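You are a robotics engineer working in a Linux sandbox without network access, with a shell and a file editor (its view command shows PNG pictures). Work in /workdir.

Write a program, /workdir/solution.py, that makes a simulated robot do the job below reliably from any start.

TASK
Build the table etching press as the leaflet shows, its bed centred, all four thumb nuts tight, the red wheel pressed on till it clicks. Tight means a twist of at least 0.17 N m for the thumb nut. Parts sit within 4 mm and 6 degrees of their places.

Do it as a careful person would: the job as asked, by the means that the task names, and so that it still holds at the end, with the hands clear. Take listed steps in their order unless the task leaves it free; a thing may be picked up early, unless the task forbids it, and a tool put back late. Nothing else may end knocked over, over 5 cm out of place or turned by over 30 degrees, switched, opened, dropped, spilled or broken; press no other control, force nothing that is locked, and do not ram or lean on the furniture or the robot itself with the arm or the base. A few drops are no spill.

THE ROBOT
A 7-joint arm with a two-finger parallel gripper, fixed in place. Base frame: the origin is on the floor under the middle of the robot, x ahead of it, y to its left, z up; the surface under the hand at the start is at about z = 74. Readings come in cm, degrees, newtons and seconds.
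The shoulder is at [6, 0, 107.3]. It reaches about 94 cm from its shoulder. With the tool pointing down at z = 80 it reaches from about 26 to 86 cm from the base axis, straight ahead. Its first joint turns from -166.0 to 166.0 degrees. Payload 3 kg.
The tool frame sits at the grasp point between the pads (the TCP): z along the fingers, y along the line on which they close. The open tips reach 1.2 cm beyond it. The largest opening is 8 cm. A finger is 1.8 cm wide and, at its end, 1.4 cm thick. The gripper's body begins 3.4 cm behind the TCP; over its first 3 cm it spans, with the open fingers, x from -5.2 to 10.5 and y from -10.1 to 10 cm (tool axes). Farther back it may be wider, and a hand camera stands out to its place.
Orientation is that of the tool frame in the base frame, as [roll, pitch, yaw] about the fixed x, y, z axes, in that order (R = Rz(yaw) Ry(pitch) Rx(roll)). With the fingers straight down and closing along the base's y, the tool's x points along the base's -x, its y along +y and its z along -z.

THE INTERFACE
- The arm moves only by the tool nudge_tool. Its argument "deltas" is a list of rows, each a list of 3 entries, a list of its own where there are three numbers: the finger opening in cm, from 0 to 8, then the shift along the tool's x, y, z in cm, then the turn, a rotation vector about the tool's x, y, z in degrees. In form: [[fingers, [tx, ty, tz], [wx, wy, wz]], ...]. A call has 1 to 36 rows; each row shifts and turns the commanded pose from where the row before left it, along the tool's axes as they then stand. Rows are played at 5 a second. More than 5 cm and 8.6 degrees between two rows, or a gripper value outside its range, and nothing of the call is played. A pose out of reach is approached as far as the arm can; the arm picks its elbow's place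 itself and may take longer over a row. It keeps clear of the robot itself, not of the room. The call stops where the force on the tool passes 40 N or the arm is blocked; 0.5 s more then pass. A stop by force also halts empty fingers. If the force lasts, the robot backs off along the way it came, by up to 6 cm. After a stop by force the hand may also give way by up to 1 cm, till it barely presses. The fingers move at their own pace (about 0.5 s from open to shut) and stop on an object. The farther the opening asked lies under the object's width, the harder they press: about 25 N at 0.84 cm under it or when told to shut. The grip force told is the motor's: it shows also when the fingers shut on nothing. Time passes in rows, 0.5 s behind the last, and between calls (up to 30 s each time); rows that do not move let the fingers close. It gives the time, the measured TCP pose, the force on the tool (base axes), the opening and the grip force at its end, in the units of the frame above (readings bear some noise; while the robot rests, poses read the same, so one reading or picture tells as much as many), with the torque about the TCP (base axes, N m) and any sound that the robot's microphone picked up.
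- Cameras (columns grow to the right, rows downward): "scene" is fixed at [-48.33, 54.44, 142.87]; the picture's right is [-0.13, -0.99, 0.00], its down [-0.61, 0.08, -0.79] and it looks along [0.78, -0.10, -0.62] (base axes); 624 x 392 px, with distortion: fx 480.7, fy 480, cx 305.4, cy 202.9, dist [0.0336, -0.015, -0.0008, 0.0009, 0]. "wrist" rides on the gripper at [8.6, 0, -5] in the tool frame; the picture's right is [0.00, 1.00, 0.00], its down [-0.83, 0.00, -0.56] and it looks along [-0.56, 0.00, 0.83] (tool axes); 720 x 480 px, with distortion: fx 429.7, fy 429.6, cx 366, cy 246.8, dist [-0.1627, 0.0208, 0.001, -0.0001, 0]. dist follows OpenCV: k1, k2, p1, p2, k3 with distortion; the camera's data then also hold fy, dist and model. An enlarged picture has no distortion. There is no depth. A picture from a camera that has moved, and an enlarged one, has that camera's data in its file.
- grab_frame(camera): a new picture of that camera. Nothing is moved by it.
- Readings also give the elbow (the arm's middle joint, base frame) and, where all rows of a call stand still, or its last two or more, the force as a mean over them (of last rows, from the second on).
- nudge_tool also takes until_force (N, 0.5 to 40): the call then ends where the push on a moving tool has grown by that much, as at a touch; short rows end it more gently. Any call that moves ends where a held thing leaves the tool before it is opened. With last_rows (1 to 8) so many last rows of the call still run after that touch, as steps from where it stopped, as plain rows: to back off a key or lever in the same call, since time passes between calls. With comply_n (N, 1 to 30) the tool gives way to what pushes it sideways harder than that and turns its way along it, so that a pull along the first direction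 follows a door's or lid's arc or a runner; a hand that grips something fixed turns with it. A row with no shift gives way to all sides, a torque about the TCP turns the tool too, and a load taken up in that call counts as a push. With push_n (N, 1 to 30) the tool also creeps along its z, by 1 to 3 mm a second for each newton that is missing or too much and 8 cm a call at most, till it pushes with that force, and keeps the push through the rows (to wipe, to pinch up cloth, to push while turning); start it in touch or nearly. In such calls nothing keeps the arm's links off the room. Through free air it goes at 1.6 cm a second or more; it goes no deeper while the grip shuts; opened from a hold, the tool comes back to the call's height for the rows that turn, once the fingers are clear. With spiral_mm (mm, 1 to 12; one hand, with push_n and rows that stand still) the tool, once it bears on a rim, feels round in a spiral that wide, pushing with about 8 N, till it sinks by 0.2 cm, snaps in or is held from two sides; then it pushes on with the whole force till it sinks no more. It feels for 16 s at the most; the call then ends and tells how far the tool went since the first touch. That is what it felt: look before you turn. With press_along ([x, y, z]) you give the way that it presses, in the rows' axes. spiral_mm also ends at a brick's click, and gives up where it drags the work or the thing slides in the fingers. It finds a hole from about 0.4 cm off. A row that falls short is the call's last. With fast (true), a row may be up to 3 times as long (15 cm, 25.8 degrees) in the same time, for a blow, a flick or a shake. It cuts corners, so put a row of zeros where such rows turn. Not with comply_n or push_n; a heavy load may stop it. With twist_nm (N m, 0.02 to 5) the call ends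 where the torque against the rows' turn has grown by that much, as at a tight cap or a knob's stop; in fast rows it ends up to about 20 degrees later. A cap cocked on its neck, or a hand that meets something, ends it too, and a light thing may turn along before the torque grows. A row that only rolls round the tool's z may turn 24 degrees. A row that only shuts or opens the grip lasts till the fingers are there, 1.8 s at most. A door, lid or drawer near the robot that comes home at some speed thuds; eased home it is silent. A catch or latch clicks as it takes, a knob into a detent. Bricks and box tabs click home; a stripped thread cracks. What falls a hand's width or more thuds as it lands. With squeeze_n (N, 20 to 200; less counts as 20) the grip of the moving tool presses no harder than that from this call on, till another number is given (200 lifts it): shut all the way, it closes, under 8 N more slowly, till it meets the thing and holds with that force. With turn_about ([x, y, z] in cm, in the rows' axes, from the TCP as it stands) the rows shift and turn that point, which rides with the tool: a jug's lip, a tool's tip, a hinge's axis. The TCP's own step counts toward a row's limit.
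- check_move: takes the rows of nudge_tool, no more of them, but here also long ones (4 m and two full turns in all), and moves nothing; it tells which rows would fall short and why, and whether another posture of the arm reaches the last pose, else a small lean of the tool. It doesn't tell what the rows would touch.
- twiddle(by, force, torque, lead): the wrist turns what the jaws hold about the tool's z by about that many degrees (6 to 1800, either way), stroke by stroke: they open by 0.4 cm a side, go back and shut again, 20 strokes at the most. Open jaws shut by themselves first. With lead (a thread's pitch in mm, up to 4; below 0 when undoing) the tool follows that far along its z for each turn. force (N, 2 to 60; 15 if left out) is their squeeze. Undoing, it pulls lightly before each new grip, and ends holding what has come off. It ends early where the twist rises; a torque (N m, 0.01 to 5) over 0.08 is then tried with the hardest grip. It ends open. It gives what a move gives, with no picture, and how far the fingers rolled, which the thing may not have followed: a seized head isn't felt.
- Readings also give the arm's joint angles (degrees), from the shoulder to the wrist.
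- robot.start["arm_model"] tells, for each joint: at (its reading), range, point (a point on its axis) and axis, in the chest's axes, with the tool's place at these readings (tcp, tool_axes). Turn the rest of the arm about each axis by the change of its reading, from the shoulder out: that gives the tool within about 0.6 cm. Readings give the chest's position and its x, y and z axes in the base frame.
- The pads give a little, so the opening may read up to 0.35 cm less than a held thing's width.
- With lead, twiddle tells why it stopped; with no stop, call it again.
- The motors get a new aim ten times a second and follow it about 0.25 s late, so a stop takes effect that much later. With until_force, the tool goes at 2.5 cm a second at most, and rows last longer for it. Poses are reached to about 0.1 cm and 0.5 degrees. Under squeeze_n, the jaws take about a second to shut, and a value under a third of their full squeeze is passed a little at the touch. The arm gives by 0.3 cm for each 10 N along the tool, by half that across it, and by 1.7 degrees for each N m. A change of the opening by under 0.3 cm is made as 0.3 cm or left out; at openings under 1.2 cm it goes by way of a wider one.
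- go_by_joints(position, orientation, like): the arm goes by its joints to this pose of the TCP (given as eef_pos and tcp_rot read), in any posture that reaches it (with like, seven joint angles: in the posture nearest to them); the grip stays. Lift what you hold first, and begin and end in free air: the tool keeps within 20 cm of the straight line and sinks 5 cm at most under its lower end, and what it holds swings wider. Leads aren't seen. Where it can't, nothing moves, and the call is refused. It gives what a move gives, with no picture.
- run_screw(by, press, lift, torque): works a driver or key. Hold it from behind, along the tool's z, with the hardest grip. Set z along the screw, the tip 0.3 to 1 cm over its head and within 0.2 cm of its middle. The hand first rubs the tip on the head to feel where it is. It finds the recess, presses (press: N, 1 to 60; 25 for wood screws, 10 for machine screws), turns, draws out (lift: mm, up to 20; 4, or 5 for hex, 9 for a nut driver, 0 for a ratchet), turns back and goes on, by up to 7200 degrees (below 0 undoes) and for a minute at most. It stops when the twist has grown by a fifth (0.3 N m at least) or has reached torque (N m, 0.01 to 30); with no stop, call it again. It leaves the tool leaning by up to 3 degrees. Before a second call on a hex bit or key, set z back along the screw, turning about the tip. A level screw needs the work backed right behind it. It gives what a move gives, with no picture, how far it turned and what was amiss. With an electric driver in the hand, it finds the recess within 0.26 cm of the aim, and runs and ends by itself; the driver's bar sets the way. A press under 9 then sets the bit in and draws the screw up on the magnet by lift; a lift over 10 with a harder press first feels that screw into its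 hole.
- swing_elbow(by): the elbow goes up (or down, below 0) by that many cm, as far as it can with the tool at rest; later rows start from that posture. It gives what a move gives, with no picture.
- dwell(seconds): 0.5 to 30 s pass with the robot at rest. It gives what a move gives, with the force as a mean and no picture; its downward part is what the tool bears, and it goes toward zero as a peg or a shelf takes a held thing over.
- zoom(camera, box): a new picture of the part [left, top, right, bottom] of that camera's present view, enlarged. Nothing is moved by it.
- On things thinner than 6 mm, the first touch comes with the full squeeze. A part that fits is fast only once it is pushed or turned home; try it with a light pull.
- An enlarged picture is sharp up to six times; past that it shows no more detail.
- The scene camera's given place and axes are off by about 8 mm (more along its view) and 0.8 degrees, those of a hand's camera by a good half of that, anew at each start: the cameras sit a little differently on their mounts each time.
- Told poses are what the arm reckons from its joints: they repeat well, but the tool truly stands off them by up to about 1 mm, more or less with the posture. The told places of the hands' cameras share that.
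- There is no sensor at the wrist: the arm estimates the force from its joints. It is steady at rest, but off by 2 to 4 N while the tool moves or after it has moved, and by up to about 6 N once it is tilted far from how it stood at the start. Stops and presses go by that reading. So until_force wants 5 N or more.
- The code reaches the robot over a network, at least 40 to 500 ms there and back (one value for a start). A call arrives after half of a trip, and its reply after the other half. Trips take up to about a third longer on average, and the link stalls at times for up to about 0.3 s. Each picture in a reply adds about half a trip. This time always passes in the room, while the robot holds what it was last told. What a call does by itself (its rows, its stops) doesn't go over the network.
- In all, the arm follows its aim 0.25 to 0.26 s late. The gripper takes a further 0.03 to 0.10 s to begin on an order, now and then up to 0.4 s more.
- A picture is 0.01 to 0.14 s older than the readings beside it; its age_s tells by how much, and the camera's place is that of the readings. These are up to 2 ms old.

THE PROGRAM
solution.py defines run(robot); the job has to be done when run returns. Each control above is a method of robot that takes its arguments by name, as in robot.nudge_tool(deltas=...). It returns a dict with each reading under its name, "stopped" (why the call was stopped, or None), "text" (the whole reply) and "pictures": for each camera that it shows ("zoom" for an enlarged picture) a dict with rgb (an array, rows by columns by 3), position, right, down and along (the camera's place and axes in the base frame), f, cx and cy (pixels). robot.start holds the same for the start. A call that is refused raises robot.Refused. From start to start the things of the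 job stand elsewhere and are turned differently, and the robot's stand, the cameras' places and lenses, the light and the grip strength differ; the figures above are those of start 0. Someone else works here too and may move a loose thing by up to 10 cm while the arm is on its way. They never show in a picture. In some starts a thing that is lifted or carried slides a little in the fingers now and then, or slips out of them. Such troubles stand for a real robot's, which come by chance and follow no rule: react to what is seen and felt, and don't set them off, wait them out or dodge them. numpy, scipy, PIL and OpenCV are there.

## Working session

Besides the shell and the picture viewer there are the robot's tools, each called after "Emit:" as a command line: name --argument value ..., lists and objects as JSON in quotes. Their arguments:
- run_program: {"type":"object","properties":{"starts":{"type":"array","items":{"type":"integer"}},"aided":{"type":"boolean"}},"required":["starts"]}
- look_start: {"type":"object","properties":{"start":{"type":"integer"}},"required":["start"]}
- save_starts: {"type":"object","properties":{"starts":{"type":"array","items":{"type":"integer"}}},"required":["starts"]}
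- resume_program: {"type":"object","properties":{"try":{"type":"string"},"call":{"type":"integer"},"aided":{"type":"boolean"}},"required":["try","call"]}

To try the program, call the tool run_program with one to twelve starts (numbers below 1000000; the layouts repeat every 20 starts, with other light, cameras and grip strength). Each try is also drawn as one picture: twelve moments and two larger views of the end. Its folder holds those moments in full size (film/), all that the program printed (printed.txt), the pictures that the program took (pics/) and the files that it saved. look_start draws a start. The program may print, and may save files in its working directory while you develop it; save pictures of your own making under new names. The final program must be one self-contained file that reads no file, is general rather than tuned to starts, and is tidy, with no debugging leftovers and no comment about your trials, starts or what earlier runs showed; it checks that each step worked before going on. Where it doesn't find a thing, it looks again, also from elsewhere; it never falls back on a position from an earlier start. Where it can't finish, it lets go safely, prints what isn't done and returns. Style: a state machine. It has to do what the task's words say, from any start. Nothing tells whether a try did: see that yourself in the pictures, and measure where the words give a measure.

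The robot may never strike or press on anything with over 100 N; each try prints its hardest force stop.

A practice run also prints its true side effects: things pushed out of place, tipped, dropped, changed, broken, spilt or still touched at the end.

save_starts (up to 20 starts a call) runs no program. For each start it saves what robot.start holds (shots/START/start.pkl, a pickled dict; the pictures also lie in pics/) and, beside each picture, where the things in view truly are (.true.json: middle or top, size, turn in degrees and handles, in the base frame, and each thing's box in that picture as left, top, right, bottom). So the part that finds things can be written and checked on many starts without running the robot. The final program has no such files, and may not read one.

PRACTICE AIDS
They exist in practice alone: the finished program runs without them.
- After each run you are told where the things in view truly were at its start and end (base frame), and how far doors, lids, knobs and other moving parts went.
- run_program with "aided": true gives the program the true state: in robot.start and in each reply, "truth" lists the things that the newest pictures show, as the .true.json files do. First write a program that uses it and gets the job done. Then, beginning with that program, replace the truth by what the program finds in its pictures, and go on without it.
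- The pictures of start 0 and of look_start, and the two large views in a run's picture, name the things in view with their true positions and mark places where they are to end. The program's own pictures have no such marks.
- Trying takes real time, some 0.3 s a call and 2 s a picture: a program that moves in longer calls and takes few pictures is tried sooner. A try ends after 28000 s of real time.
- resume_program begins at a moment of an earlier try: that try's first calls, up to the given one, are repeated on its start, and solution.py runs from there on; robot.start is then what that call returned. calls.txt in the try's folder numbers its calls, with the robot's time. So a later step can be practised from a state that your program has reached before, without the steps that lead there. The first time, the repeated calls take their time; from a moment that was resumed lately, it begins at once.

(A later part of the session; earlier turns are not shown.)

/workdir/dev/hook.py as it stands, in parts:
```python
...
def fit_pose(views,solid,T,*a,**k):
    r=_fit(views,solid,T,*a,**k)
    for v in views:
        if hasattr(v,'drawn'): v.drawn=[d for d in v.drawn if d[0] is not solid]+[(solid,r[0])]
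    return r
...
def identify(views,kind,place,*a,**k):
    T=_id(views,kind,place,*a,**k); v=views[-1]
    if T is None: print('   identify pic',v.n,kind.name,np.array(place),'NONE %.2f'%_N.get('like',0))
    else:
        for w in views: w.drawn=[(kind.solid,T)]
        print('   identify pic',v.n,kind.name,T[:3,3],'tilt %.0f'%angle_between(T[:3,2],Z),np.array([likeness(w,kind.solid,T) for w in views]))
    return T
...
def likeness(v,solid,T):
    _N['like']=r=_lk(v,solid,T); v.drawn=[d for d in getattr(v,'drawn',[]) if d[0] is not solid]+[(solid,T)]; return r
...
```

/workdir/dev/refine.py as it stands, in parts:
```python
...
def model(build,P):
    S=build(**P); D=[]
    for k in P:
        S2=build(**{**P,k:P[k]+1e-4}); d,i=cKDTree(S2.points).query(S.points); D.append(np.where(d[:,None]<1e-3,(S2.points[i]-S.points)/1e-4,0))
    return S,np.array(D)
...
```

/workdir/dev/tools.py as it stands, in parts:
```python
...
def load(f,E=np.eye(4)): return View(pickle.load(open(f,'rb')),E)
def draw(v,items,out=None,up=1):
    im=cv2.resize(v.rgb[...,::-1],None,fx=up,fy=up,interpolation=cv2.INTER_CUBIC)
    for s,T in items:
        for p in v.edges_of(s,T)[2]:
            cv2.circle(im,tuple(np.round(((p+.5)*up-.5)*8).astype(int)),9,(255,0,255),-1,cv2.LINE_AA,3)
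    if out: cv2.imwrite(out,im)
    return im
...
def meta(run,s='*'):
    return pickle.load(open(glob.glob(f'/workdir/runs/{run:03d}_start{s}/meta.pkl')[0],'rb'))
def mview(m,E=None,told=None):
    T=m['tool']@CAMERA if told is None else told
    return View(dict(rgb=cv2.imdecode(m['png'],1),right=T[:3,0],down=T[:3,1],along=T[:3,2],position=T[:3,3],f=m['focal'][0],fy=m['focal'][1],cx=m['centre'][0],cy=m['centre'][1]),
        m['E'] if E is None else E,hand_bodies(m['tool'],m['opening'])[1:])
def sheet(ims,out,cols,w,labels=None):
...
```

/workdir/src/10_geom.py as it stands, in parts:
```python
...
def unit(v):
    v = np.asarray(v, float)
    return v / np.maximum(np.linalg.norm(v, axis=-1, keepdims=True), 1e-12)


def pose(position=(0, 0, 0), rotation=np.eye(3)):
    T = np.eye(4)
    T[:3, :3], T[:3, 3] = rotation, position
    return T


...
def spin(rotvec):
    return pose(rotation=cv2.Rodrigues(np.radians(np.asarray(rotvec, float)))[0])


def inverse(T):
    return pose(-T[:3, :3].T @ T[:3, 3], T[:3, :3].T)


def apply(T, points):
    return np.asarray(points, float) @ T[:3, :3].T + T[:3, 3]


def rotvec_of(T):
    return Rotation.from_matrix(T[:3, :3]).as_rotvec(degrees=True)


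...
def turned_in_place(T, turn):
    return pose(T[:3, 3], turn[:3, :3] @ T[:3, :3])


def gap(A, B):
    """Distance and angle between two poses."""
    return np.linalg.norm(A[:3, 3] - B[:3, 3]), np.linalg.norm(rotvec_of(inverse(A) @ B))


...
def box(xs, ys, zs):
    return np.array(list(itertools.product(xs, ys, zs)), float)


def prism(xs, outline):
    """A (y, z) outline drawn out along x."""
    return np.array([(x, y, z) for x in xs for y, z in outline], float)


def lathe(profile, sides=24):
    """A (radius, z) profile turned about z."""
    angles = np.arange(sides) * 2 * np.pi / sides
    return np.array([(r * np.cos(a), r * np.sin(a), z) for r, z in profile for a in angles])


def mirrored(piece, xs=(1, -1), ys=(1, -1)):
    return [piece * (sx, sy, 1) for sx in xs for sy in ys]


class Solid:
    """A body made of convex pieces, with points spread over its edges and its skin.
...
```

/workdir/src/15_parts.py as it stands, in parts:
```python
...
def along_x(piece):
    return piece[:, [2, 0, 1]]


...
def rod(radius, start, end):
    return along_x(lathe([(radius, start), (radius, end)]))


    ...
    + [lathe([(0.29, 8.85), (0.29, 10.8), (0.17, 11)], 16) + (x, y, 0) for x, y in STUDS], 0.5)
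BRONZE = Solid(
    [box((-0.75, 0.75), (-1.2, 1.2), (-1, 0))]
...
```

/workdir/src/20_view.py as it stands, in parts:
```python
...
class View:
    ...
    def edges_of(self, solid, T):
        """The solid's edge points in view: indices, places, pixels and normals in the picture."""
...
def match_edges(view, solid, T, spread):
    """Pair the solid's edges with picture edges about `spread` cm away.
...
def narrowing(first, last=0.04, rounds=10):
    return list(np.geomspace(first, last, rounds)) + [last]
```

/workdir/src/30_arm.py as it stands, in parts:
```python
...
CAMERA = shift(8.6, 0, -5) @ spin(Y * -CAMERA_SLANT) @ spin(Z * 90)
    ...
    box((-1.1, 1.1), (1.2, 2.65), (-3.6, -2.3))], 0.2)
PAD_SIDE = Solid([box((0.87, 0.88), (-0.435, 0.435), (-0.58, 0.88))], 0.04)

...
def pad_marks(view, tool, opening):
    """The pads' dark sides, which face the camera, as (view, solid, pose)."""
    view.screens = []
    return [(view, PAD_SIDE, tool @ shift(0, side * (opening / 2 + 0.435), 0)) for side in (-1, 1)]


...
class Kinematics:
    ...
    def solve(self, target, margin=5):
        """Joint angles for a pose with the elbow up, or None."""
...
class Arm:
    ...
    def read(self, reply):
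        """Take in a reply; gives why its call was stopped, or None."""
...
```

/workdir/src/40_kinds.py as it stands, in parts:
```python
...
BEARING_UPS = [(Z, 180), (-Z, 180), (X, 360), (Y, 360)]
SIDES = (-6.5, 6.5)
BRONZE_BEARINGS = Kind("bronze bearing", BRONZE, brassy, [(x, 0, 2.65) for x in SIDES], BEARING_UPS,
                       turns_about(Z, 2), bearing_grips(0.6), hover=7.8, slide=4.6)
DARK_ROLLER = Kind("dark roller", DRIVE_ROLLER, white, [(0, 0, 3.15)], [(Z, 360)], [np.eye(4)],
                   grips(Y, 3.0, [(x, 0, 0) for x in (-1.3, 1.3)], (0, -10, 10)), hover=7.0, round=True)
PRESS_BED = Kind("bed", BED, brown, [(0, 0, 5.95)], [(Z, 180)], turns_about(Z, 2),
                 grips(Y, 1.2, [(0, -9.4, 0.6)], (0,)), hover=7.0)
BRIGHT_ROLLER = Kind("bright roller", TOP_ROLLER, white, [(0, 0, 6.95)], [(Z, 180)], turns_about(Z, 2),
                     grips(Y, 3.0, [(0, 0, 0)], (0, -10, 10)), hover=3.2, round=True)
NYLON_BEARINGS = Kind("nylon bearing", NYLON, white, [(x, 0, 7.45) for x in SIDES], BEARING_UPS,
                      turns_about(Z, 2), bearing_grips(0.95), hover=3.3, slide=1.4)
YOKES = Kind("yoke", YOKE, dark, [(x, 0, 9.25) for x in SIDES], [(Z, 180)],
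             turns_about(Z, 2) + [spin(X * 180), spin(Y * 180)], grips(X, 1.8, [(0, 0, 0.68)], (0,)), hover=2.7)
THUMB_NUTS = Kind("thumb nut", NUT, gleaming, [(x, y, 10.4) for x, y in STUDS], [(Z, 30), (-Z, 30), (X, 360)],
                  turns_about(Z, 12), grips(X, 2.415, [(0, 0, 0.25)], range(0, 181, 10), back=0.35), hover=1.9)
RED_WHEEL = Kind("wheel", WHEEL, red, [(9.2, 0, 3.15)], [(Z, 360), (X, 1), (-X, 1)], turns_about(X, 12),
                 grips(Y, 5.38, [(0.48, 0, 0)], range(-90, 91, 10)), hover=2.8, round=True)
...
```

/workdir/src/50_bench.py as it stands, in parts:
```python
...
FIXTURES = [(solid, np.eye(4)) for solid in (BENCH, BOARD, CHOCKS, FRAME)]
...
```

```bash
cd /workdir && cat dev/tools.py dev/refine.py dev/show.py dev/cal.py dev/x5.py; ls runs; ls start0/pics
```

```text
import pickle,glob,sys
for f in sorted(glob.glob('/workdir/src/[0-8]*.py')): exec(compile(open(f).read(),f,'exec'))
np.set_printoptions(precision=3,suppress=True,linewidth=170)
def load(f,E=np.eye(4)): return View(pickle.load(open(f,'rb')),E)
def draw(v,items,out=None,up=1):
    im=cv2.resize(v.rgb[...,::-1],None,fx=up,fy=up,interpolation=cv2.INTER_CUBIC)
    for s,T in items:
        for p in v.edges_of(s,T)[2]:
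            cv2.circle(im,tuple(np.round(((p+.5)*up-.5)*8).astype(int)),9,(255,0,255),-1,cv2.LINE_AA,3)
    if out: cv2.imwrite(out,im)
    return im
def faces(views,solid,T,spread=0.05):
    "offset of each face, symmetric faces pooled"
    keys={};rows=[]
    for v in views:
        idx=v.edges_of(solid,T)[0]
        pts,rates,miss,w=match_edges(v,solid,T,spread)
        for i,r,m,ww in zip(idx,rates@T[:3,:3],miss,w):
            n=np.array([solid.left[i],solid.right[i]])
            if n[0]@n[1]>.9999: continue
            d=np.linalg.pinv(n); row={}
            for k in range(2):
                key=(round(abs(n[k,0]),2),round(abs(n[k,1]),2),round(n[k,2],2),round(n[k]@solid.points[i],2))
                j=keys.setdefault(key,len(keys)); row[j]=row.get(j,0)+r@d[:,k]
            rows.append((row,m,ww))
    J=np.zeros((len(rows),len(keys)))
    for i,(row,_,_) in enumerate(rows):
        for j,x in row.items(): J[i,j]=x
    m=np.array([r[1] for r in rows]);w=np.array([r[2] for r in rows])
    H=(J.T*w)@J+np.eye(len(keys))*100; s=np.linalg.solve(H,(J.T*w)@m); sd=np.sqrt(np.diag(np.linalg.inv(H)))
    for k,j in sorted(keys.items()):
        if sd[j]<.04 and (k[0]==0 or k[1]==0): print('  n',np.array(k[:3]),'d %.2f -> %.3f (%.3f)'%(k[3],k[3]+s[j],sd[j]))
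def tri(vs,pix):
    A=np.zeros((3,3));b=np.zeros(3)
    for v,p in zip(vs,pix):
        d=v.ray(p);M=np.eye(3)-np.outer(d,d);A+=M;b+=M@v.eye
    return np.linalg.solve(A,b)
def onplane(v,p,T,ax,val):
    e=apply(inverse(T),v.eye); d=T[:3,:3].T@v.ray(p); return e+d*(val-e[ax])/d[ax]
def meta(run,s='*'):
    return pickle.load(open(glob.glob(f'/workdir/runs/{run:03d}_start{s}/meta.pkl')[0],'rb'))
def mview(m,E=None,told=None):
    T=m['tool']@CAMERA if told is None else told
    return View(dict(rgb=cv2.imdecode(m['png'],1),right=T[:3,0],down=T[:3,1],along=T[:3,2],position=T[:3,3],f=m['focal'][0],fy=m['focal'][1],cx=m['centre'][0],cy=m['centre'][1]),
        m['E'] if E is None else E,hand_bodies(m['tool'],m['opening'])[1:])
def sheet(ims,out,cols,w,labels=None):
    o=[]
    for i,im in enumerate(ims):
        h=w*2//3; s=min(w/im.shape[1],h/im.shape[0]); im=cv2.resize(im,None,fx=s,fy=s,interpolation=cv2.INTER_AREA)[:h,:w]
        c=np.zeros((h,w,3),np.uint8); c[:im.shape[0],:im.shape[1]]=im
        if labels: cv2.putText(c,str(labels[i]),(3,13),0,0.42,(0,0,0),3);cv2.putText(c,str(labels[i]),(3,13),0,0.42,(0,255,255),1)
        o.append(c)
    while len(o)%cols: o.append(o[0]*0)
    cv2.imwrite(out,np.vstack([np.hstack(o[i:i+cols]) for i in range(0,len(o),cols)]))
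exec(open('/workdir/dev/tools.py').read())
from scipy.spatial import cKDTree
def model(build,P):
    S=build(**P); D=[]
    for k in P:
        S2=build(**{**P,k:P[k]+1e-4}); d,i=cKDTree(S2.points).query(S.points); D.append(np.where(d[:,None]<1e-3,(S2.points[i]-S.points)/1e-4,0))
    return S,np.array(D)
def frame(bx,by,b0,b1,pi,po,sy,py0,py1,cz,tz,ti,to,ty0,ty1,fz,rx,ry0,ry1,rz,lx,lz,ux,uy,ur,uz0,ur1,uz):
    return Solid([box((-bx,bx),(-by,by),(b0,b1))]
    + mirrored(np.vstack([prism((pi,po),[(sy,b1),(py0,b1),(py1,cz),(sy,cz)]),box((ti,to),(ty0,py1+(py1-py0)*(tz-cz)/(cz-b1)),(tz,))]))
    + mirrored(box((pi,po),(-sy,sy),(b1,fz)),ys=(1,))
    + mirrored(box((-rx,rx),(ry0,ry1),(b1,rz)),xs=(1,))
    + mirrored(box((lx,rx),(ry0,ry1),(rz,lz)))
    + [lathe([(ur,tz),(ur,uz0),(ur1,uz)],16)+(x,y,0) for x in(-ux,ux) for y in(-uy,uy)],0.5)
def pad(px,w0,w1,z0,z1): return Solid([box((px-.01,px),(-w0,w1),(z0,z1))],0.04)
if __name__=='__main__':
    P=dict(bx=8.47,by=7.47,b0=0,b1=1.05,pi=5.9,po=7.3,sy=1.25,py0=4.55,py1=3.68,cz=8.6,tz=8.95,ti=6.02,to=7.18,ty0=1.5,ty1=3.6,fz=1.75,rx=5.78,ry0=5.68,ry1=6.78,rz=4.75,lx=5.22,lz=5.45,ux=6.6,uy=2.63,ur=.29,uz0=10.85,ur1=.17,uz=11.05)
    Q=dict(px=.88,w0=.435,w1=.435,z0=-.58,z1=.88)
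    FE=pickle.load(open('dev/FE.pkl','rb')); G=[]
    for s,(run,F,E) in FE.items():
        A=meta(run,s)
        G.append([s,F,E,[[mview(m),np.eye(4)] for m in A if m['name'][:3] in('cal','fir','sur')],[(mview(m),m) for m in A if m['name'][:3]=='pad']])
    n=len(P)+len(Q)
    for it,spread in enumerate([.12,.1,.1,.08,.08,.06,.06,.05,.05,.04,.04,.04,.04,.04]):
        S,D=model(frame,P); SP,DP=model(pad,Q); N=n+10*len(G); H=np.eye(N)*10.; H[:n,:n]*=10; H[2,2]=1e9; b=np.zeros(N); back=[]
        for g,(s,F,E,vs,pads) in enumerate(G):
            cols=np.r_[0:n,n+10*g:n+10*g+10]
            for item in vs:
                v,e=item; v.correct(E@e); idx=v.edges_of(S,F)[0]; p,r,m,w=match_edges(v,S,F,spread); w=w*.3
                loc=r@v.pose[:3,:3]; Jc=np.c_[-loc,-np.cross(apply(inverse(v.pose),p),loc)]
                J=np.c_[np.einsum('kij,ij->ik',D[:,idx],r@F[:3,:3]),np.zeros((len(p),len(Q))),r,np.cross(p-F[:3,3],r)[:,2],Jc]
                pr=1/np.r_[[.04]*3,[np.radians(.1)]*3]**2; ev=np.r_[e[:3,3],np.radians(rotvec_of(e))]
                C=np.linalg.inv((Jc.T*w)@Jc+np.diag(pr)); B=(J.T*w)@Jc; c=(Jc.T*w)@m-pr*ev
                H[np.ix_(cols,cols)]+=(J.T*w)@J-B@C@B.T; b[cols]+=(J.T*w)@m-B@C@c; back.append((item,cols,C,B,c))
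            for v,mm in pads:
                v.correct(E); v.screens=[]
                for side in(-1,1):
                    T=mm['tool']@shift(0,side*(mm['opening']/2+.435),0)@np.diag([1,side,1,1.])
                    idx=v.edges_of(SP,T)[0]; p,r,m,w=match_edges(v,SP,T,spread/2); loc=r@v.pose[:3,:3]; w=w*.05
                    J=np.c_[np.zeros((len(p),len(P))),np.einsum('kij,ij->ik',DP[:,idx],r@T[:3,:3]),np.zeros((len(p),4)),-loc,-np.cross(apply(inverse(v.pose),p),loc)]
                    H[np.ix_(cols,cols)]+=(J.T*w)@J; b[cols]+=(J.T*w)@m
        x=np.linalg.solve(H,b)
        for i,k in enumerate(P): P[k]+=x[i]
        for i,k in enumerate(Q): Q[k]+=x[len(P)+i]
        for g,it_ in enumerate(G):
            st=x[n+10*g:][:10]; it_[1]=pose(st[:3])@turned_in_place(it_[1],spin(Z*np.degrees(st[3]))); it_[2]=it_[2]@pose(st[4:7])@spin(np.degrees(st[7:]))
        for item,cols,C,B,c in back:
            d=C@(c-B.T@x[cols]); item[1]=item[1]@pose(d[:3])@spin(np.degrees(d[3:]))
        if it%6==1: print(' '.join('%s=%.3f'%kv for kv in {**P,**Q}.items()))
    print('sd',np.sqrt(np.diag(np.linalg.inv(H)))[:n])
    for s,F,E,vs,_ in G: print(s,F[:3,3],E[:3,3]-FE[s][2][:3,3],np.std([e[:3,3] for _,e in vs],0),np.std([rotvec_of(e) for _,e in vs],0))
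    pickle.dump({s:(FE[s][0],F,E) for s,F,E,_,_ in G},open('dev/FE2.pkl','wb'))
"show.py RUNDIR cols width picnumbers... -> my/a.jpg (overlays)"
exec(open('/workdir/dev/tools.py').read()); exec(open('/workdir/dev/hook.py').read())
def views(d): return {v.n:v for v in _unflat(pickle.load(open(glob.glob(f'/workdir/runs/{d}*')[0]+'/views.pkl' if not d.count('_') else f'/workdir/runs/{d}/views.pkl','rb')),{})}
if sys.argv[0].endswith('show.py'):
    V=views(sys.argv[1]); ns=[]
    for a in sys.argv[4:]:
        a=list(map(int,a.split('-'))); ns+=[n for n in range(a[0],a[-1]+1) if n in V]
    sheet([draw(V[n],V[n].drawn) for n in ns],'/workdir/my/a.jpg',int(sys.argv[2]),int(sys.argv[3]),[f'{n} {V[n].state} c{V[n].call}' for n in ns])
exec(open('/workdir/dev/tools.py').read())
import time
np.set_printoptions(precision=2)
out={};allv=[]
for run,s in [(7,2),(7,4)]+[(8,s) for s in (0,3,6,7,9,12,14,18)]:
    A=meta(run,s);M=[m for m in A if m['name'][:3]=='cal']
    marks=[k for m in A if m['name'] in('pad8','pad1.5') for k in pad_marks(mview(m),m['tool'],m['opening'])]
    vs=[mview(m) for m in M];t=time.time()
    F,E,sc=calibrate([vs[i] for i in (0,1,2,4)],marks,M[0]['F']);t=time.time()-t
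    F2,E2=fit_mount(vs,FRAME,F,E,narrowing(.1))
    G=spin(Z*(-45 if s!=3 else 0))@F
    d=apply(CAMERA@E@inverse(E2)@inverse(CAMERA),(0,0,1))-Z
    print(s,(G[:2,3]-[3.5,3]+2.5)%5-2.5,'%.2f %.2f %.2f %.1fs'%(F[2,3],bearing_of(G[:3,1]),sc,t),E[:3,3],rotvec_of(E),'tcp diff',d,rotvec_of(E2),'%.2f'%bearing_of((spin(Z*(-45 if s!=3 else 0))@F2)[:3,1]),np.array([match_edges(v,a,T,.03)[3].mean() for v,a,T in marks]))
    out[s]=(run,F,E)
pickle.dump(out,open('dev/FE.pkl','wb'))
def run(robot):
    arm=Arm(robot); K=arm.kinematics
    sc,F=spot_frame(View(robot.start['pictures']['scene']),74)
    truth=robot.start['truth']; truth=truth['things'] if isinstance(truth,dict) else truth
    def look(name,p,az,slants,d,rad=None,**k):
        for da in (0,20,-20,40,-40):
          for sl in slants:
            T=pose(p)@spin(Z*(az+da))@spin(Y*(CAMERA_SLANT-sl))@FINGERS_DOWN@pose(-apply(CAMERA,Z*d))
            q=K.solve(T)
            if q is not None: break
          if q is not None: break
        else: print('unreach',name); return
        safe=92
        if arm.pose[2,3]<safe: arm.move(shift(0,0,safe-arm.pose[2,3])@arm.aim)
        U=shift(0,0,max(0,safe-T[2,3]))@T; qu=K.follow(U,q)
        if qu is None: print('unreach2',name); return
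        try: arm.move_by_joints(U,qu)
        except robot.Refused as e: print(name,e); return
        if T[2,3]<safe: arm.move(T)
        v=arm.picture(None if rad is None else p+rad*unit(box((-1,0,1),(-1,0,1),(-1,0,1))))
        _save(name,v,arm,F=F,target=p,**k); return v
    v=look('first',apply(F,(0,0,4)),bearing_of(F[:3,1]),[15,25,34],34,truth=truth)
    sc,F=spot_frame(v,74); F,sc=fit_pose([v],FRAME,F,[.5,.4,.3,.2,.2,.1,.1],((2,2,.3),(.01,.01,10)))
    a=bearing_of(F[:3,1])
    for i,(p,az,sl,d) in enumerate([((0,0,6),70,34,23),((0,0,6),0,48,28),((0,0,6),-70,34,23),((0,0,6),-100,10,23),((0,0,6),0,5,22),((6.5,0,9),0,34,15),((-6.5,0,9),0,34,15),((6.5,0,9),90,34,15),((-6.5,0,9),-90,34,15)]):
        look(f'cal{i}',apply(F,p),a+az,[sl,sl+10,sl-10,34],d,9.5 if d>20 else 5.5)
    for i,x in enumerate((-30,0,30)):
        look(f'survey{i}',apply(F,(x,0,0)),a,[10,20,30,40],40)
        if i==1:
            for op in (8,4,1.5):
                arm.set_fingers(op); _save(f'pad{op}',arm.picture(apply(arm.pose,box((-1.5,1.5),(-op/2-2,op/2+2),(-1.5,2)))),arm)
            arm.set_fingers(8)
    for t in sorted(truth,key=lambda t:apply(inverse(F),t['centre'])[0]):
        if 'table' in t['name'] or 'shirt' in t['name']: continue
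        big=max(t['size'])
        look(t['name'],np.array(t['centre']),bearing_of(t['centre']),[20,34,45],22 if big<10 else 28,big/2+2,truth=t)
    _dump()
002_start1
003_start1
004_start1
005_start1
006_start1
007_start2
007_start4
008_start0
008_start12
008_start14
008_start18
008_start3
008_start6
008_start7
008_start9
009_start2
010_start2
011_start2
000_scene.json
000_scene.png
000_wrist.json
000_wrist.png
```

View /workdir/start0/pics/000_scene.png

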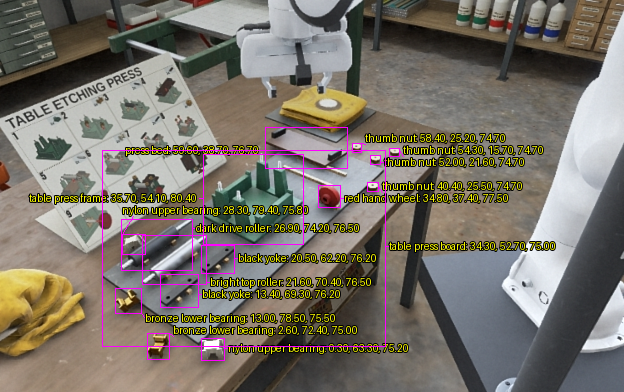

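```bash
cd /workdir && python3 - <<'EOF'
import re
s=open('src/15_parts.py').read()
a=s.index('STUDS ='); b=s.index('BRONZE =')
s=s[:a]+'''SIDES = (-6.6, 6.6)
STUDS = [(x, y) for y in (2.6, -2.6) for x in SIDES]
FRAME = Solid(
    [box((-8.43, 8.43), (-7.46, 7.46), (0, 1.03))]
    + mirrored(prism((5.94, 7.26), [(1.265, 1.03), (4.58, 1.03), (3.59, 8.95), (1.445, 8.95), (1.265, 8.68)]))
    + mirrored(box((5.94, 7.26), (-1.265, 1.265), (1.03, 1.7)), ys=(1,))
    + mirrored(box((-5.77, 5.77), (5.61, 6.78), (1.03, 4.72)), xs=(1,))
    + mirrored(box((5.33, 5.77), (5.61, 6.78), (4.72, 5.48)))
    + [lathe([(0.305, 8.95), (0.305, 10.76), (0.2, 11)], 16) + (x, y, 0) for x, y in STUDS], 0.5)
'''+s[b:]
open('src/15_parts.py','w').write(s)
s=open('src/30_arm.py').read()
s=s.replace('PAD_SIDE = Solid([box((0.87, 0.88), (-0.435, 0.435), (-0.58, 0.88))], 0.04)','PAD_SIDE = Solid([box((0.87, 0.88), (-0.47, 0.47), (-0.55, 0.96))], 0.04)').replace('opening / 2 + 0.435','opening / 2 + 0.465')
open('src/30_arm.py','w').write(s)
s=open('src/40_kinds.py').read()
s=s.replace('SIDES = (-6.5, 6.5)\n','').replace('2.65)','2.8)').replace('3.15)','3.3)').replace('5.95)','6.1)').replace('6.95)','7.1)').replace('7.45)','7.6)').replace('9.25)','9.4)').replace('10.4)','10.5)')
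open('src/40_kinds.py','w').write(s)
EOF
cp dev/FE.pkl dev/FE_old.pkl; python3 dev/cal.py; python3 - <<'EOF'
exec(open('/workdir/dev/tools.py').read())
A=pickle.load(open('/workdir/dev/FE.pkl','rb'));B=pickle.load(open('/workdir/dev/FE2.pkl','rb'))
for s in A: print(s,(inverse(B[s][1])@A[s][1])[:3,3],(inverse(B[s][2])@A[s][2])[:3,3],rotvec_of(inverse(B[s][2])@A[s][2]))
M=meta(8,0)
print([m['name'] for m in M]); 
for m in M[16:]: print(m.get('truth'))
EOF
```

```text
2 [0.01 0.07] 74.91 0.09 0.66 1.2s [0.26 0.18 0.95] [-0.22  0.14  0.15] tcp diff [-0.02 -0.01 -0.01] [-0.28  0.1   0.08] 0.12 [0.76 0.77 0.63 0.83]
4 [-0.02 -0.01] 74.90 0.07 0.69 1.3s [ 0.34 -0.01  0.16] [-0.05  0.4  -0.12] tcp diff [-0.    0.01  0.01] [-0.12  0.38 -0.04] -0.02 [0.8  0.63 0.75 0.74]
0 [-0.01 -0.01] 74.91 0.08 0.65 1.3s [0.54 0.11 1.02] [-0.15  0.15 -0.47] tcp diff [-0.03  0.01  0.05] [-0.24  0.01 -0.22] -0.21 [0.78 0.71 0.74 0.78]
3 [-0.01 -0.02] 74.93 -0.05 0.65 1.5s [-0.07 -0.32  0.77] [ 0.21  0.26 -0.06] tcp diff [-0.02  0.    0.06] [ 0.18  0.24 -0.16] 0.04 [0.8  0.74 0.68 0.73]
6 [-0.07  0.03] 74.90 0.10 0.74 1.4s [ 0.13 -0.33 -0.02] [-0.14 -0.14 -0.05] tcp diff [-0.01  0.02  0.02] [-0.25 -0.11 -0.12] 0.18 [0.79 0.59 0.73 0.56]
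7 [ 0.03 -0.  ] 74.97 -0.02 0.71 1.3s [0.27 0.13 0.43] [-0.15  0.12 -0.01] tcp diff [0.   0.01 0.03] [-0.13  0.17 -0.09] 0.12 [0.73 0.68 0.69 0.8 ]
9 [-0.01 -0.02] 74.93 0.01 0.68 1.3s [0.29 0.53 0.85] [-0.24 -0.1  -0.23] tcp diff [-0.    0.03  0.02] [-0.23 -0.04 -0.27] 0.04 [0.74 0.65 0.66 0.69]
12 [ 0.01 -0.01] 74.91 -0.13 0.39 1.4s [ 0.43 -0.07 -0.16] [-0.22  0.66  0.12] tcp diff [ 0.01 -0.02 -0.03] [-0.16  0.69  0.12] -0.03 [0.5  0.66 0.57 0.71]
14 [0.01 0.01] 74.90 0.12 0.68 1.3s [-0.17  0.18 -0.82] [-0.48  0.13 -0.3 ] tcp diff [-0.01 -0.    0.01] [-0.52  0.12 -0.31] 0.11 [0.64 0.59 0.7  0.74]
18 [ 0.01 -0.01] 74.90 0.00 0.69 1.3s [-0.11  0.06  0.18] [-0.27  0.27  0.29] tcp diff [-0.01 -0.   -0.  ] [-0.33  0.32  0.19] 0.11 [0.79 0.67 0.71 0.78]
2 [-0.03  -0.    -0.024] [0.001 0.007 0.009] [0.037 0.032 0.014]
4 [-0.009 -0.03  -0.014] [-0.007  0.01  -0.007] [ 0.098  0.059 -0.029]
0 [-0.032 -0.014  0.003] [-0.03   0.005  0.002] [ 0.016  0.143 -0.104]
3 [-0.031 -0.02   0.017] [-0.002  0.008 -0.006] [0.045 0.042 0.027]
6 [-0.015 -0.036 -0.002] [-0.008 -0.011 -0.019] [-0.005  0.068 -0.006]
7 [0.001 0.004 0.005] [ 0.011 -0.01  -0.005] [-0.054 -0.027  0.018]
9 [-0.005 -0.016  0.019] [ 0.009 -0.004 -0.007] [-0.021 -0.013  0.045]
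12 [ 0.021  0.008 -0.012] [ 0.075 -0.003  0.008] [-0.024 -0.319  0.177]
14 [-0.012  0.006 -0.005] [-0.024  0.006 -0.004] [ 0.034  0.101 -0.054]
18 [-0.001 -0.002 -0.015] [-0.019  0.008  0.006] [ 0.037  0.049 -0.034]
['first', 'cal0', 'cal1', 'cal2', 'cal3', 'cal4', 'cal5', 'cal6', 'cal7', 'cal8', 'survey0', 'survey1', 'pad8', 'pad4', 'pad1.5', 'survey2', 'bronze lower bearing', 'bronze lower bearing', 'nylon upper bearing', 'black yoke', 'nylon upper bearing', 'bright top roller', 'dark drive roller', 'black yoke', 'red hand wheel', 'thumb nut', 'press bed', 'thumb nut', 'thumb nut', 'thumb nut']
{'name': 'bronze lower bearing', 'centre': [2.6, 72.4, 75.0], 'size': [2.1, 3.4, 2.0], 'yaw': 75.0, 'tilt': 0, 'foot_top_z': [74.0, 76.0]}
{'name': 'bronze lower bearing', 'centre': [13.0, 78.5, 75.5], 'size': [2.1, 3.4, 2.0], 'yaw': 26.0, 'tilt': 20, 'foot_top_z': [74.0, 77.1]}
{'name': 'nylon upper bearing', 'centre': [0.3, 63.3, 75.2], 'size': [2.1, 3.4, 2.5], 'yaw': 177.0, 'tilt': 0, 'foot_top_z': [74.0, 76.5]}
{'name': 'black yoke', 'centre': [13.4, 69.3, 76.2], 'size': [1.8, 7.6, 0.8], 'yaw': 45.0, 'tilt': 0, 'foot_top_z': [75.8, 76.6]}
{'name': 'nylon upper bearing', 'centre': [28.3, 79.4, 75.8], 'size': [2.1, 3.4, 2.5], 'yaw': 178.0, 'tilt': 20, 'foot_top_z': [74.0, 77.5]}
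{'name': 'bright top roller', 'centre': [21.6, 70.4, 76.5], 'size': [3.0, 3.0, 15.6], 'yaw': -134.0, 'tilt': 90, 'foot_top_z': [75.0, 78.0]}
{'name': 'dark drive roller', 'centre': [26.9, 74.2, 76.5], 'size': [3.0, 3.0, 17.8], 'yaw': -135.0, 'tilt': 90, 'foot_top_z': [75.0, 78.0]}
{'name': 'black yoke', 'centre': [20.5, 62.2, 76.2], 'size': [1.8, 7.6, 0.8], 'yaw': 45.0, 'tilt': 0, 'foot_top_z': [75.8, 76.6]}
{'name': 'red hand wheel', 'centre': [34.8, 37.4, 77.5], 'size': [5.4, 5.4, 2.4], 'yaw': 45.0, 'tilt': 90, 'foot_top_z': [74.4, 80.7]}
{'name': 'thumb nut', 'centre': [40.4, 25.5, 74.7], 'size': [2.5, 2.5, 1.5], 'yaw': -16.0, 'tilt': 0, 'foot_top_z': [74.0, 75.5]}
{'name': 'press bed', 'centre': [59.6, 38.7, 76.7], 'size': [10.0, 20.0, 2.6], 'yaw': 134.0, 'tilt': 6, 'foot_top_z': [74.8, 78.6]}
{'name': 'thumb nut', 'centre': [52.0, 21.6, 74.7], 'size': [2.5, 2.5, 1.5], 'yaw': -8.0, 'tilt': 0, 'foot_top_z': [74.0, 75.5]}
{'name': 'thumb nut', 'centre': [58.4, 25.2, 74.7], 'size': [2.5, 2.5, 1.5], 'yaw': 150.0, 'tilt': 0, 'foot_top_z': [74.0, 75.5]}
{'name': 'thumb nut', 'centre': [54.3, 15.7, 74.7], 'size': [2.5, 2.5, 1.5], 'yaw': -43.0, 'tilt': 0, 'foot_top_z': [74.0, 75.5]}
```

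```bash
cd /workdir && cat > dev/refine2.py <<'EOF'
__name__='x'
exec(open('/workdir/dev/refine.py').read())
np.set_printoptions(precision=2)
FE=pickle.load(open('dev/FE2.pkl','rb'))
NAMES={'bronze lower bearing':BRONZE_BEARINGS,'nylon upper bearing':NYLON_BEARINGS,'black yoke':YOKES,'bright top roller':BRIGHT_ROLLER,'dark drive roller':DARK_ROLLER,'red hand wheel':RED_WHEEL,'thumb nut':THUMB_NUTS,'press bed':PRESS_BED}
def pview(m,F,E):
    m=dict(m); m['tool']=inverse(F)@m['tool']; return mview(m,E)
import os
if not os.path.exists('dev/inst.pkl'):
    out={}
    for s,(run,F,E) in FE.items():
        A=meta(run,s); V=[pview(m,F,E) for m in A]
        for i,m in enumerate(A):
            if m['name'] not in NAMES: continue
            k=NAMES[m['name']]; c=apply(inverse(F),m['truth']['centre'])
            T=None
            if k is DARK_ROLLER:
                c2=np.array([-21.5,8,1.6]); T=identify([V[i]],k,c2)
            else: T=identify([V[i]],k,c)
            if T is None: print(s,m['name'],'none'); continue
            if k is not DARK_ROLLER: T[:3,3]=c
            T=fit_pose([V[i]],k.solid,T,narrowing(.15),(.03,30))[0]
            out[s,i]=(m['name'],T,c)
    pickle.dump(out,open('dev/inst.pkl','wb'))
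INST=pickle.load(open('dev/inst.pkl','rb'))
def gather(name,maxn=12):
    G=[]
    for s,(run,F,E) in FE.items():
        if s==12: continue
        A=meta(run,s)
        for (s2,i),(n,T,c) in INST.items():
            if s2!=s or n!=name: continue
            S=NAMES[n].solid; vs=[]
            others=[(NAMES[n2].solid,T2) for (s3,j),(n2,T2,_) in INST.items() if s3==s and j!=i and gap(T,T2)[0]<12]+FIXTURES[2:]
            for j,m in enumerate(A):
                cam=inverse(F)@m['tool']@CAMERA; l=apply(inverse(cam),T[:3,3]); px=l[:2]/l[2]*m['focal']+m['centre']
                if l[2]>3 and (px>0).all() and (px<2*m['centre']).all() and m['name'][:3]!='pad':
                    v=pview(m,F,E); v.screens+=others; v.main=j==i; vs.append(v)
            G.append([T,c,vs,s])
    return G[:maxn]
def refine(name,build,P,offset=np.zeros(3),fixed=(),maxn=20):
    G=gather(name,maxn); n=len(P); P0=dict(P)
    for it,spread in enumerate([.1,.08,.06,.05,.04,.04,.03,.03,.03,.03]):
        S,D=model(build,P); N=n+6*len(G); H=np.eye(N)*10.; H[:n,:n]*=30; b=np.zeros(N)
        for i,k in enumerate(P):
            if k in fixed: H[i,i]=1e10
        for g,(T,c,vs,_) in enumerate(G):
            cols=np.r_[0:n,n+6*g:n+6*g+6]
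            for v in vs:
                idx=v.edges_of(S,T)[0]; p,r,m,w=match_edges(v,S,T,spread); w=w*.1
                if not len(p): continue
                J=np.c_[np.einsum('kij,ij->ik',D[:,idx],r@T[:3,:3]),r,np.cross(p-T[:3,3],r)]
                H[np.ix_(cols,cols)]+=(J.T*w)@J; b[cols]+=(J.T*w)@m
            cc=cols[n:n+3]; H[cc,cc]+=1/.05**2; b[cc]+=(c-apply(T,offset))/.05**2
        x=np.linalg.solve(H,b)
        for i,k in enumerate(P): P[k]+=x[i]
        for g,it_ in enumerate(G):
            st=x[n+6*g:][:6]; it_[0]=pose(st[:3])@turned_in_place(it_[0],spin(np.degrees(st[3:])))
    sd=np.sqrt(np.diag(np.linalg.inv(H)))[:n]
    print(name,' '.join('%s=%.3f(%.0f)'%(k,v,1000*e) for (k,v),e in zip(P.items(),sd)))
    S=build(**P); err=[];dep=[];lk=[]
    for T,c,vs,s in G:
        err.append(apply(T,offset)-c); v=[v for v in vs if v.main][0]
        T1=fit_pose([v],S,T,narrowing(.1))[0]; dep.append((T1-T)[:3,3]@unit(T[:3,3]-v.eye)); lk.append(likeness(v,S,T1))
    print('  err',np.mean(err,0),np.std(err,0),'single-view depth %.2f +- %.2f'%(np.median(dep),np.std(dep)),'like',np.percentile(lk,[0,50]))
    return G,S
EOF
cat > dev/r3.py <<'EOF'
exec(open('/workdir/dev/refine2.py').read())
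def bearing(sign):
    def f(bx,by,h,ny,my,mz,fi,fo,f0,f1,fh,nz):
        return Solid([p*(1,1,sign) for p in [box((-bx,bx),(-by,by),(-h,nz))]+mirrored(prism((-bx,bx),[(ny,nz),(by,nz),(by,h),(my,h),(ny,mz)]),xs=(1,))+mirrored(box((fi,fo),(f0,f1),(-fh,fh)))],.2)
    return f
def roller(end):
    def f(R,L,cr,cl,r,l,sr,sl):
        return Solid([along_x(lathe([(R-cr,-L),(R,-L+cl),(R,L-cl),(R-cr,L)])),along_x(lathe([(r-sr,-l),(r,-l+sl),(r,l+end-sl),(r-sr,l+end)]))],.5)
    return f
def yoke(x,y,z,hy,hr): return Solid([box((-x,x),(-y,y),(-z,z))],.25,rims=[(np.array([0,yy,z*s]),hr,s) for yy in(-hy,hy) for s in(-1,1)])
def bed(x,y,z0,z1,hx,hy0,hy1,hz): return Solid([box((-x,x),(-y,y),(z0,z1))]+mirrored(box((-hx,hx),(hy0,hy1),(z1,hz)),xs=(1,)),.4)
def nut(R,r,z0,z1,z2,h): return Solid([apply(spin(Z*15),lathe([(a,z1),(a,e)],12)) for a,e in((R,z2),(r,z0))],.2,rims=[(z2*Z,h,1),(z0*Z,h,-1)])
def wheel(a,x0,R,x1,x2,b,x3,r,x4): return Solid([along_x(lathe([(a,x0),(R,x1),(R,x2),(b,x3)])),rod(r,x4,x0)],.3)
ims=[]
for name,b,P,k in [
 ('bronze lower bearing',bearing(1),dict(bx=.75,by=1.2,h=1,ny=.55,my=.88,mz=.6,fi=.79,fo=1.03,f0=.9,f1=1.69,fh=1,nz=0),{}),
 ('nylon upper bearing',bearing(-1),dict(bx=.75,by=1.2,h=1.25,ny=.55,my=.88,mz=.85,fi=.79,fo=1.03,f0=.9,f1=1.69,fh=1.25,nz=0),{}),
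 ('bright top roller',roller(0),dict(R=1.5,L=5.4,cr=.1,cl=.1,r=.5,l=7.8,sr=.12,sl=.2),{}),
 ('dark drive roller',roller(2.2),dict(R=1.5,L=5.4,cr=.1,cl=.1,r=.5,l=7.8,sr=.12,sl=.2),dict(offset=1.1*X)),
 ('black yoke',yoke,dict(x=.9,y=3.8,z=.4,hy=2.6,hr=.38),{}),
 ('press bed',bed,dict(x=5,y=10,z0=-1.3,z1=-.5,hx=2.5,hy0=8.8,hy1=9.99,hz=1.3),{}),
 ('thumb nut',nut,dict(R=1.25,r=.7,z0=-.75,z1=-.25,z2=.75,h=.33),{}),
 ('red hand wheel',wheel,dict(a=2.45,x0=-.25,R=2.69,x1=-.05,x2=1,b=2.45,x3=1.2,r=1.1,x4=-1.2),{})]:
    G,S=refine(name,b,P,**k); T,c,vs,s=G[1]; ims.append(draw([v for v in vs if v.main][0],[(S,T)]))
sheet(ims,'my/a.jpg',3,640)
EOF
time python3 dev/r3.py
```

```text
4 bronze lower bearing none
bronze lower bearing bx=0.749(3) by=1.192(4) h=1.001(9) ny=0.540(5) my=0.893(5) mz=0.586(15) fi=0.782(4) fo=1.028(3) f0=0.912(5) f1=1.680(4) fh=0.971(9) nz=-0.047(15)
  err [-0.01 -0.01  0.02] [0.04 0.03 0.03] single-view depth 0.01 +- 0.06 like [0.76 0.84]
nylon upper bearing bx=0.766(4) by=1.209(6) h=1.247(6) ny=0.530(10) my=0.899(23) mz=0.829(22) fi=0.761(4) fo=1.046(3) f0=0.892(7) f1=1.694(4) fh=1.235(7) nz=0.064(17)
  err [-0.01 -0.01  0.01] [0.04 0.03 0.03] single-view depth 0.08 +- 0.18 like [0.49 0.76]
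bright top roller R=1.492(5) L=5.326(16) cr=0.071(57) cl=0.005(18) r=0.416(8) l=7.810(9) sr=0.140(16) sl=0.352(48)
  err [ 0.01 -0.02 -0.  ] [0.02 0.04 0.02] single-view depth 0.03 +- 0.03 like [0.58 0.63]
dark drive roller R=1.475(5) L=5.388(15) cr=0.147(55) cl=0.033(16) r=0.449(6) l=7.798(16) sr=0.142(41) sl=0.059(18)
  err [ 0.03  0.   -0.01] [0.03 0.02 0.01] single-view depth -0.01 +- 0.02 like [0.61 0.67]
black yoke x=0.877(2) y=3.790(5) z=0.383(7) hy=2.594(4) hr=0.348(3)
  err [0.01 0.   0.01] [0.03 0.03 0.02] single-view depth -0.05 +- 0.06 like [0.68 0.75]
press bed x=4.958(5) y=9.959(10) z0=-1.315(21) z1=-0.571(18) hx=2.422(10) hy0=8.840(9) hy1=9.922(10) hz=1.205(22)
  err [ 0.   -0.01  0.  ] [0.03 0.02 0.02] single-view depth 0.02 +- 0.06 like [0.58 0.65]
thumb nut R=1.256(3) r=0.720(45) z0=-0.722(43) z1=-0.167(21) z2=0.800(16) h=0.242(6)
  err [0. 0. 0.] [0.02 0.02 0.02] single-view depth -0.11 +- 0.06 like [0.49 0.73]
red hand wheel a=2.479(53) x0=-0.149(18) R=2.626(6) x1=-0.101(15) x2=1.049(16) b=2.471(18) x3=1.217(16) r=1.098(7) x4=-1.209(15)
  err [-0.   -0.    0.04] [0.04 0.03 0.02] single-view depth 0.06 +- 0.07 like [0.5  0.62]
real	2m25.643s
user	2m24.996s
sys	0m1.766s
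```

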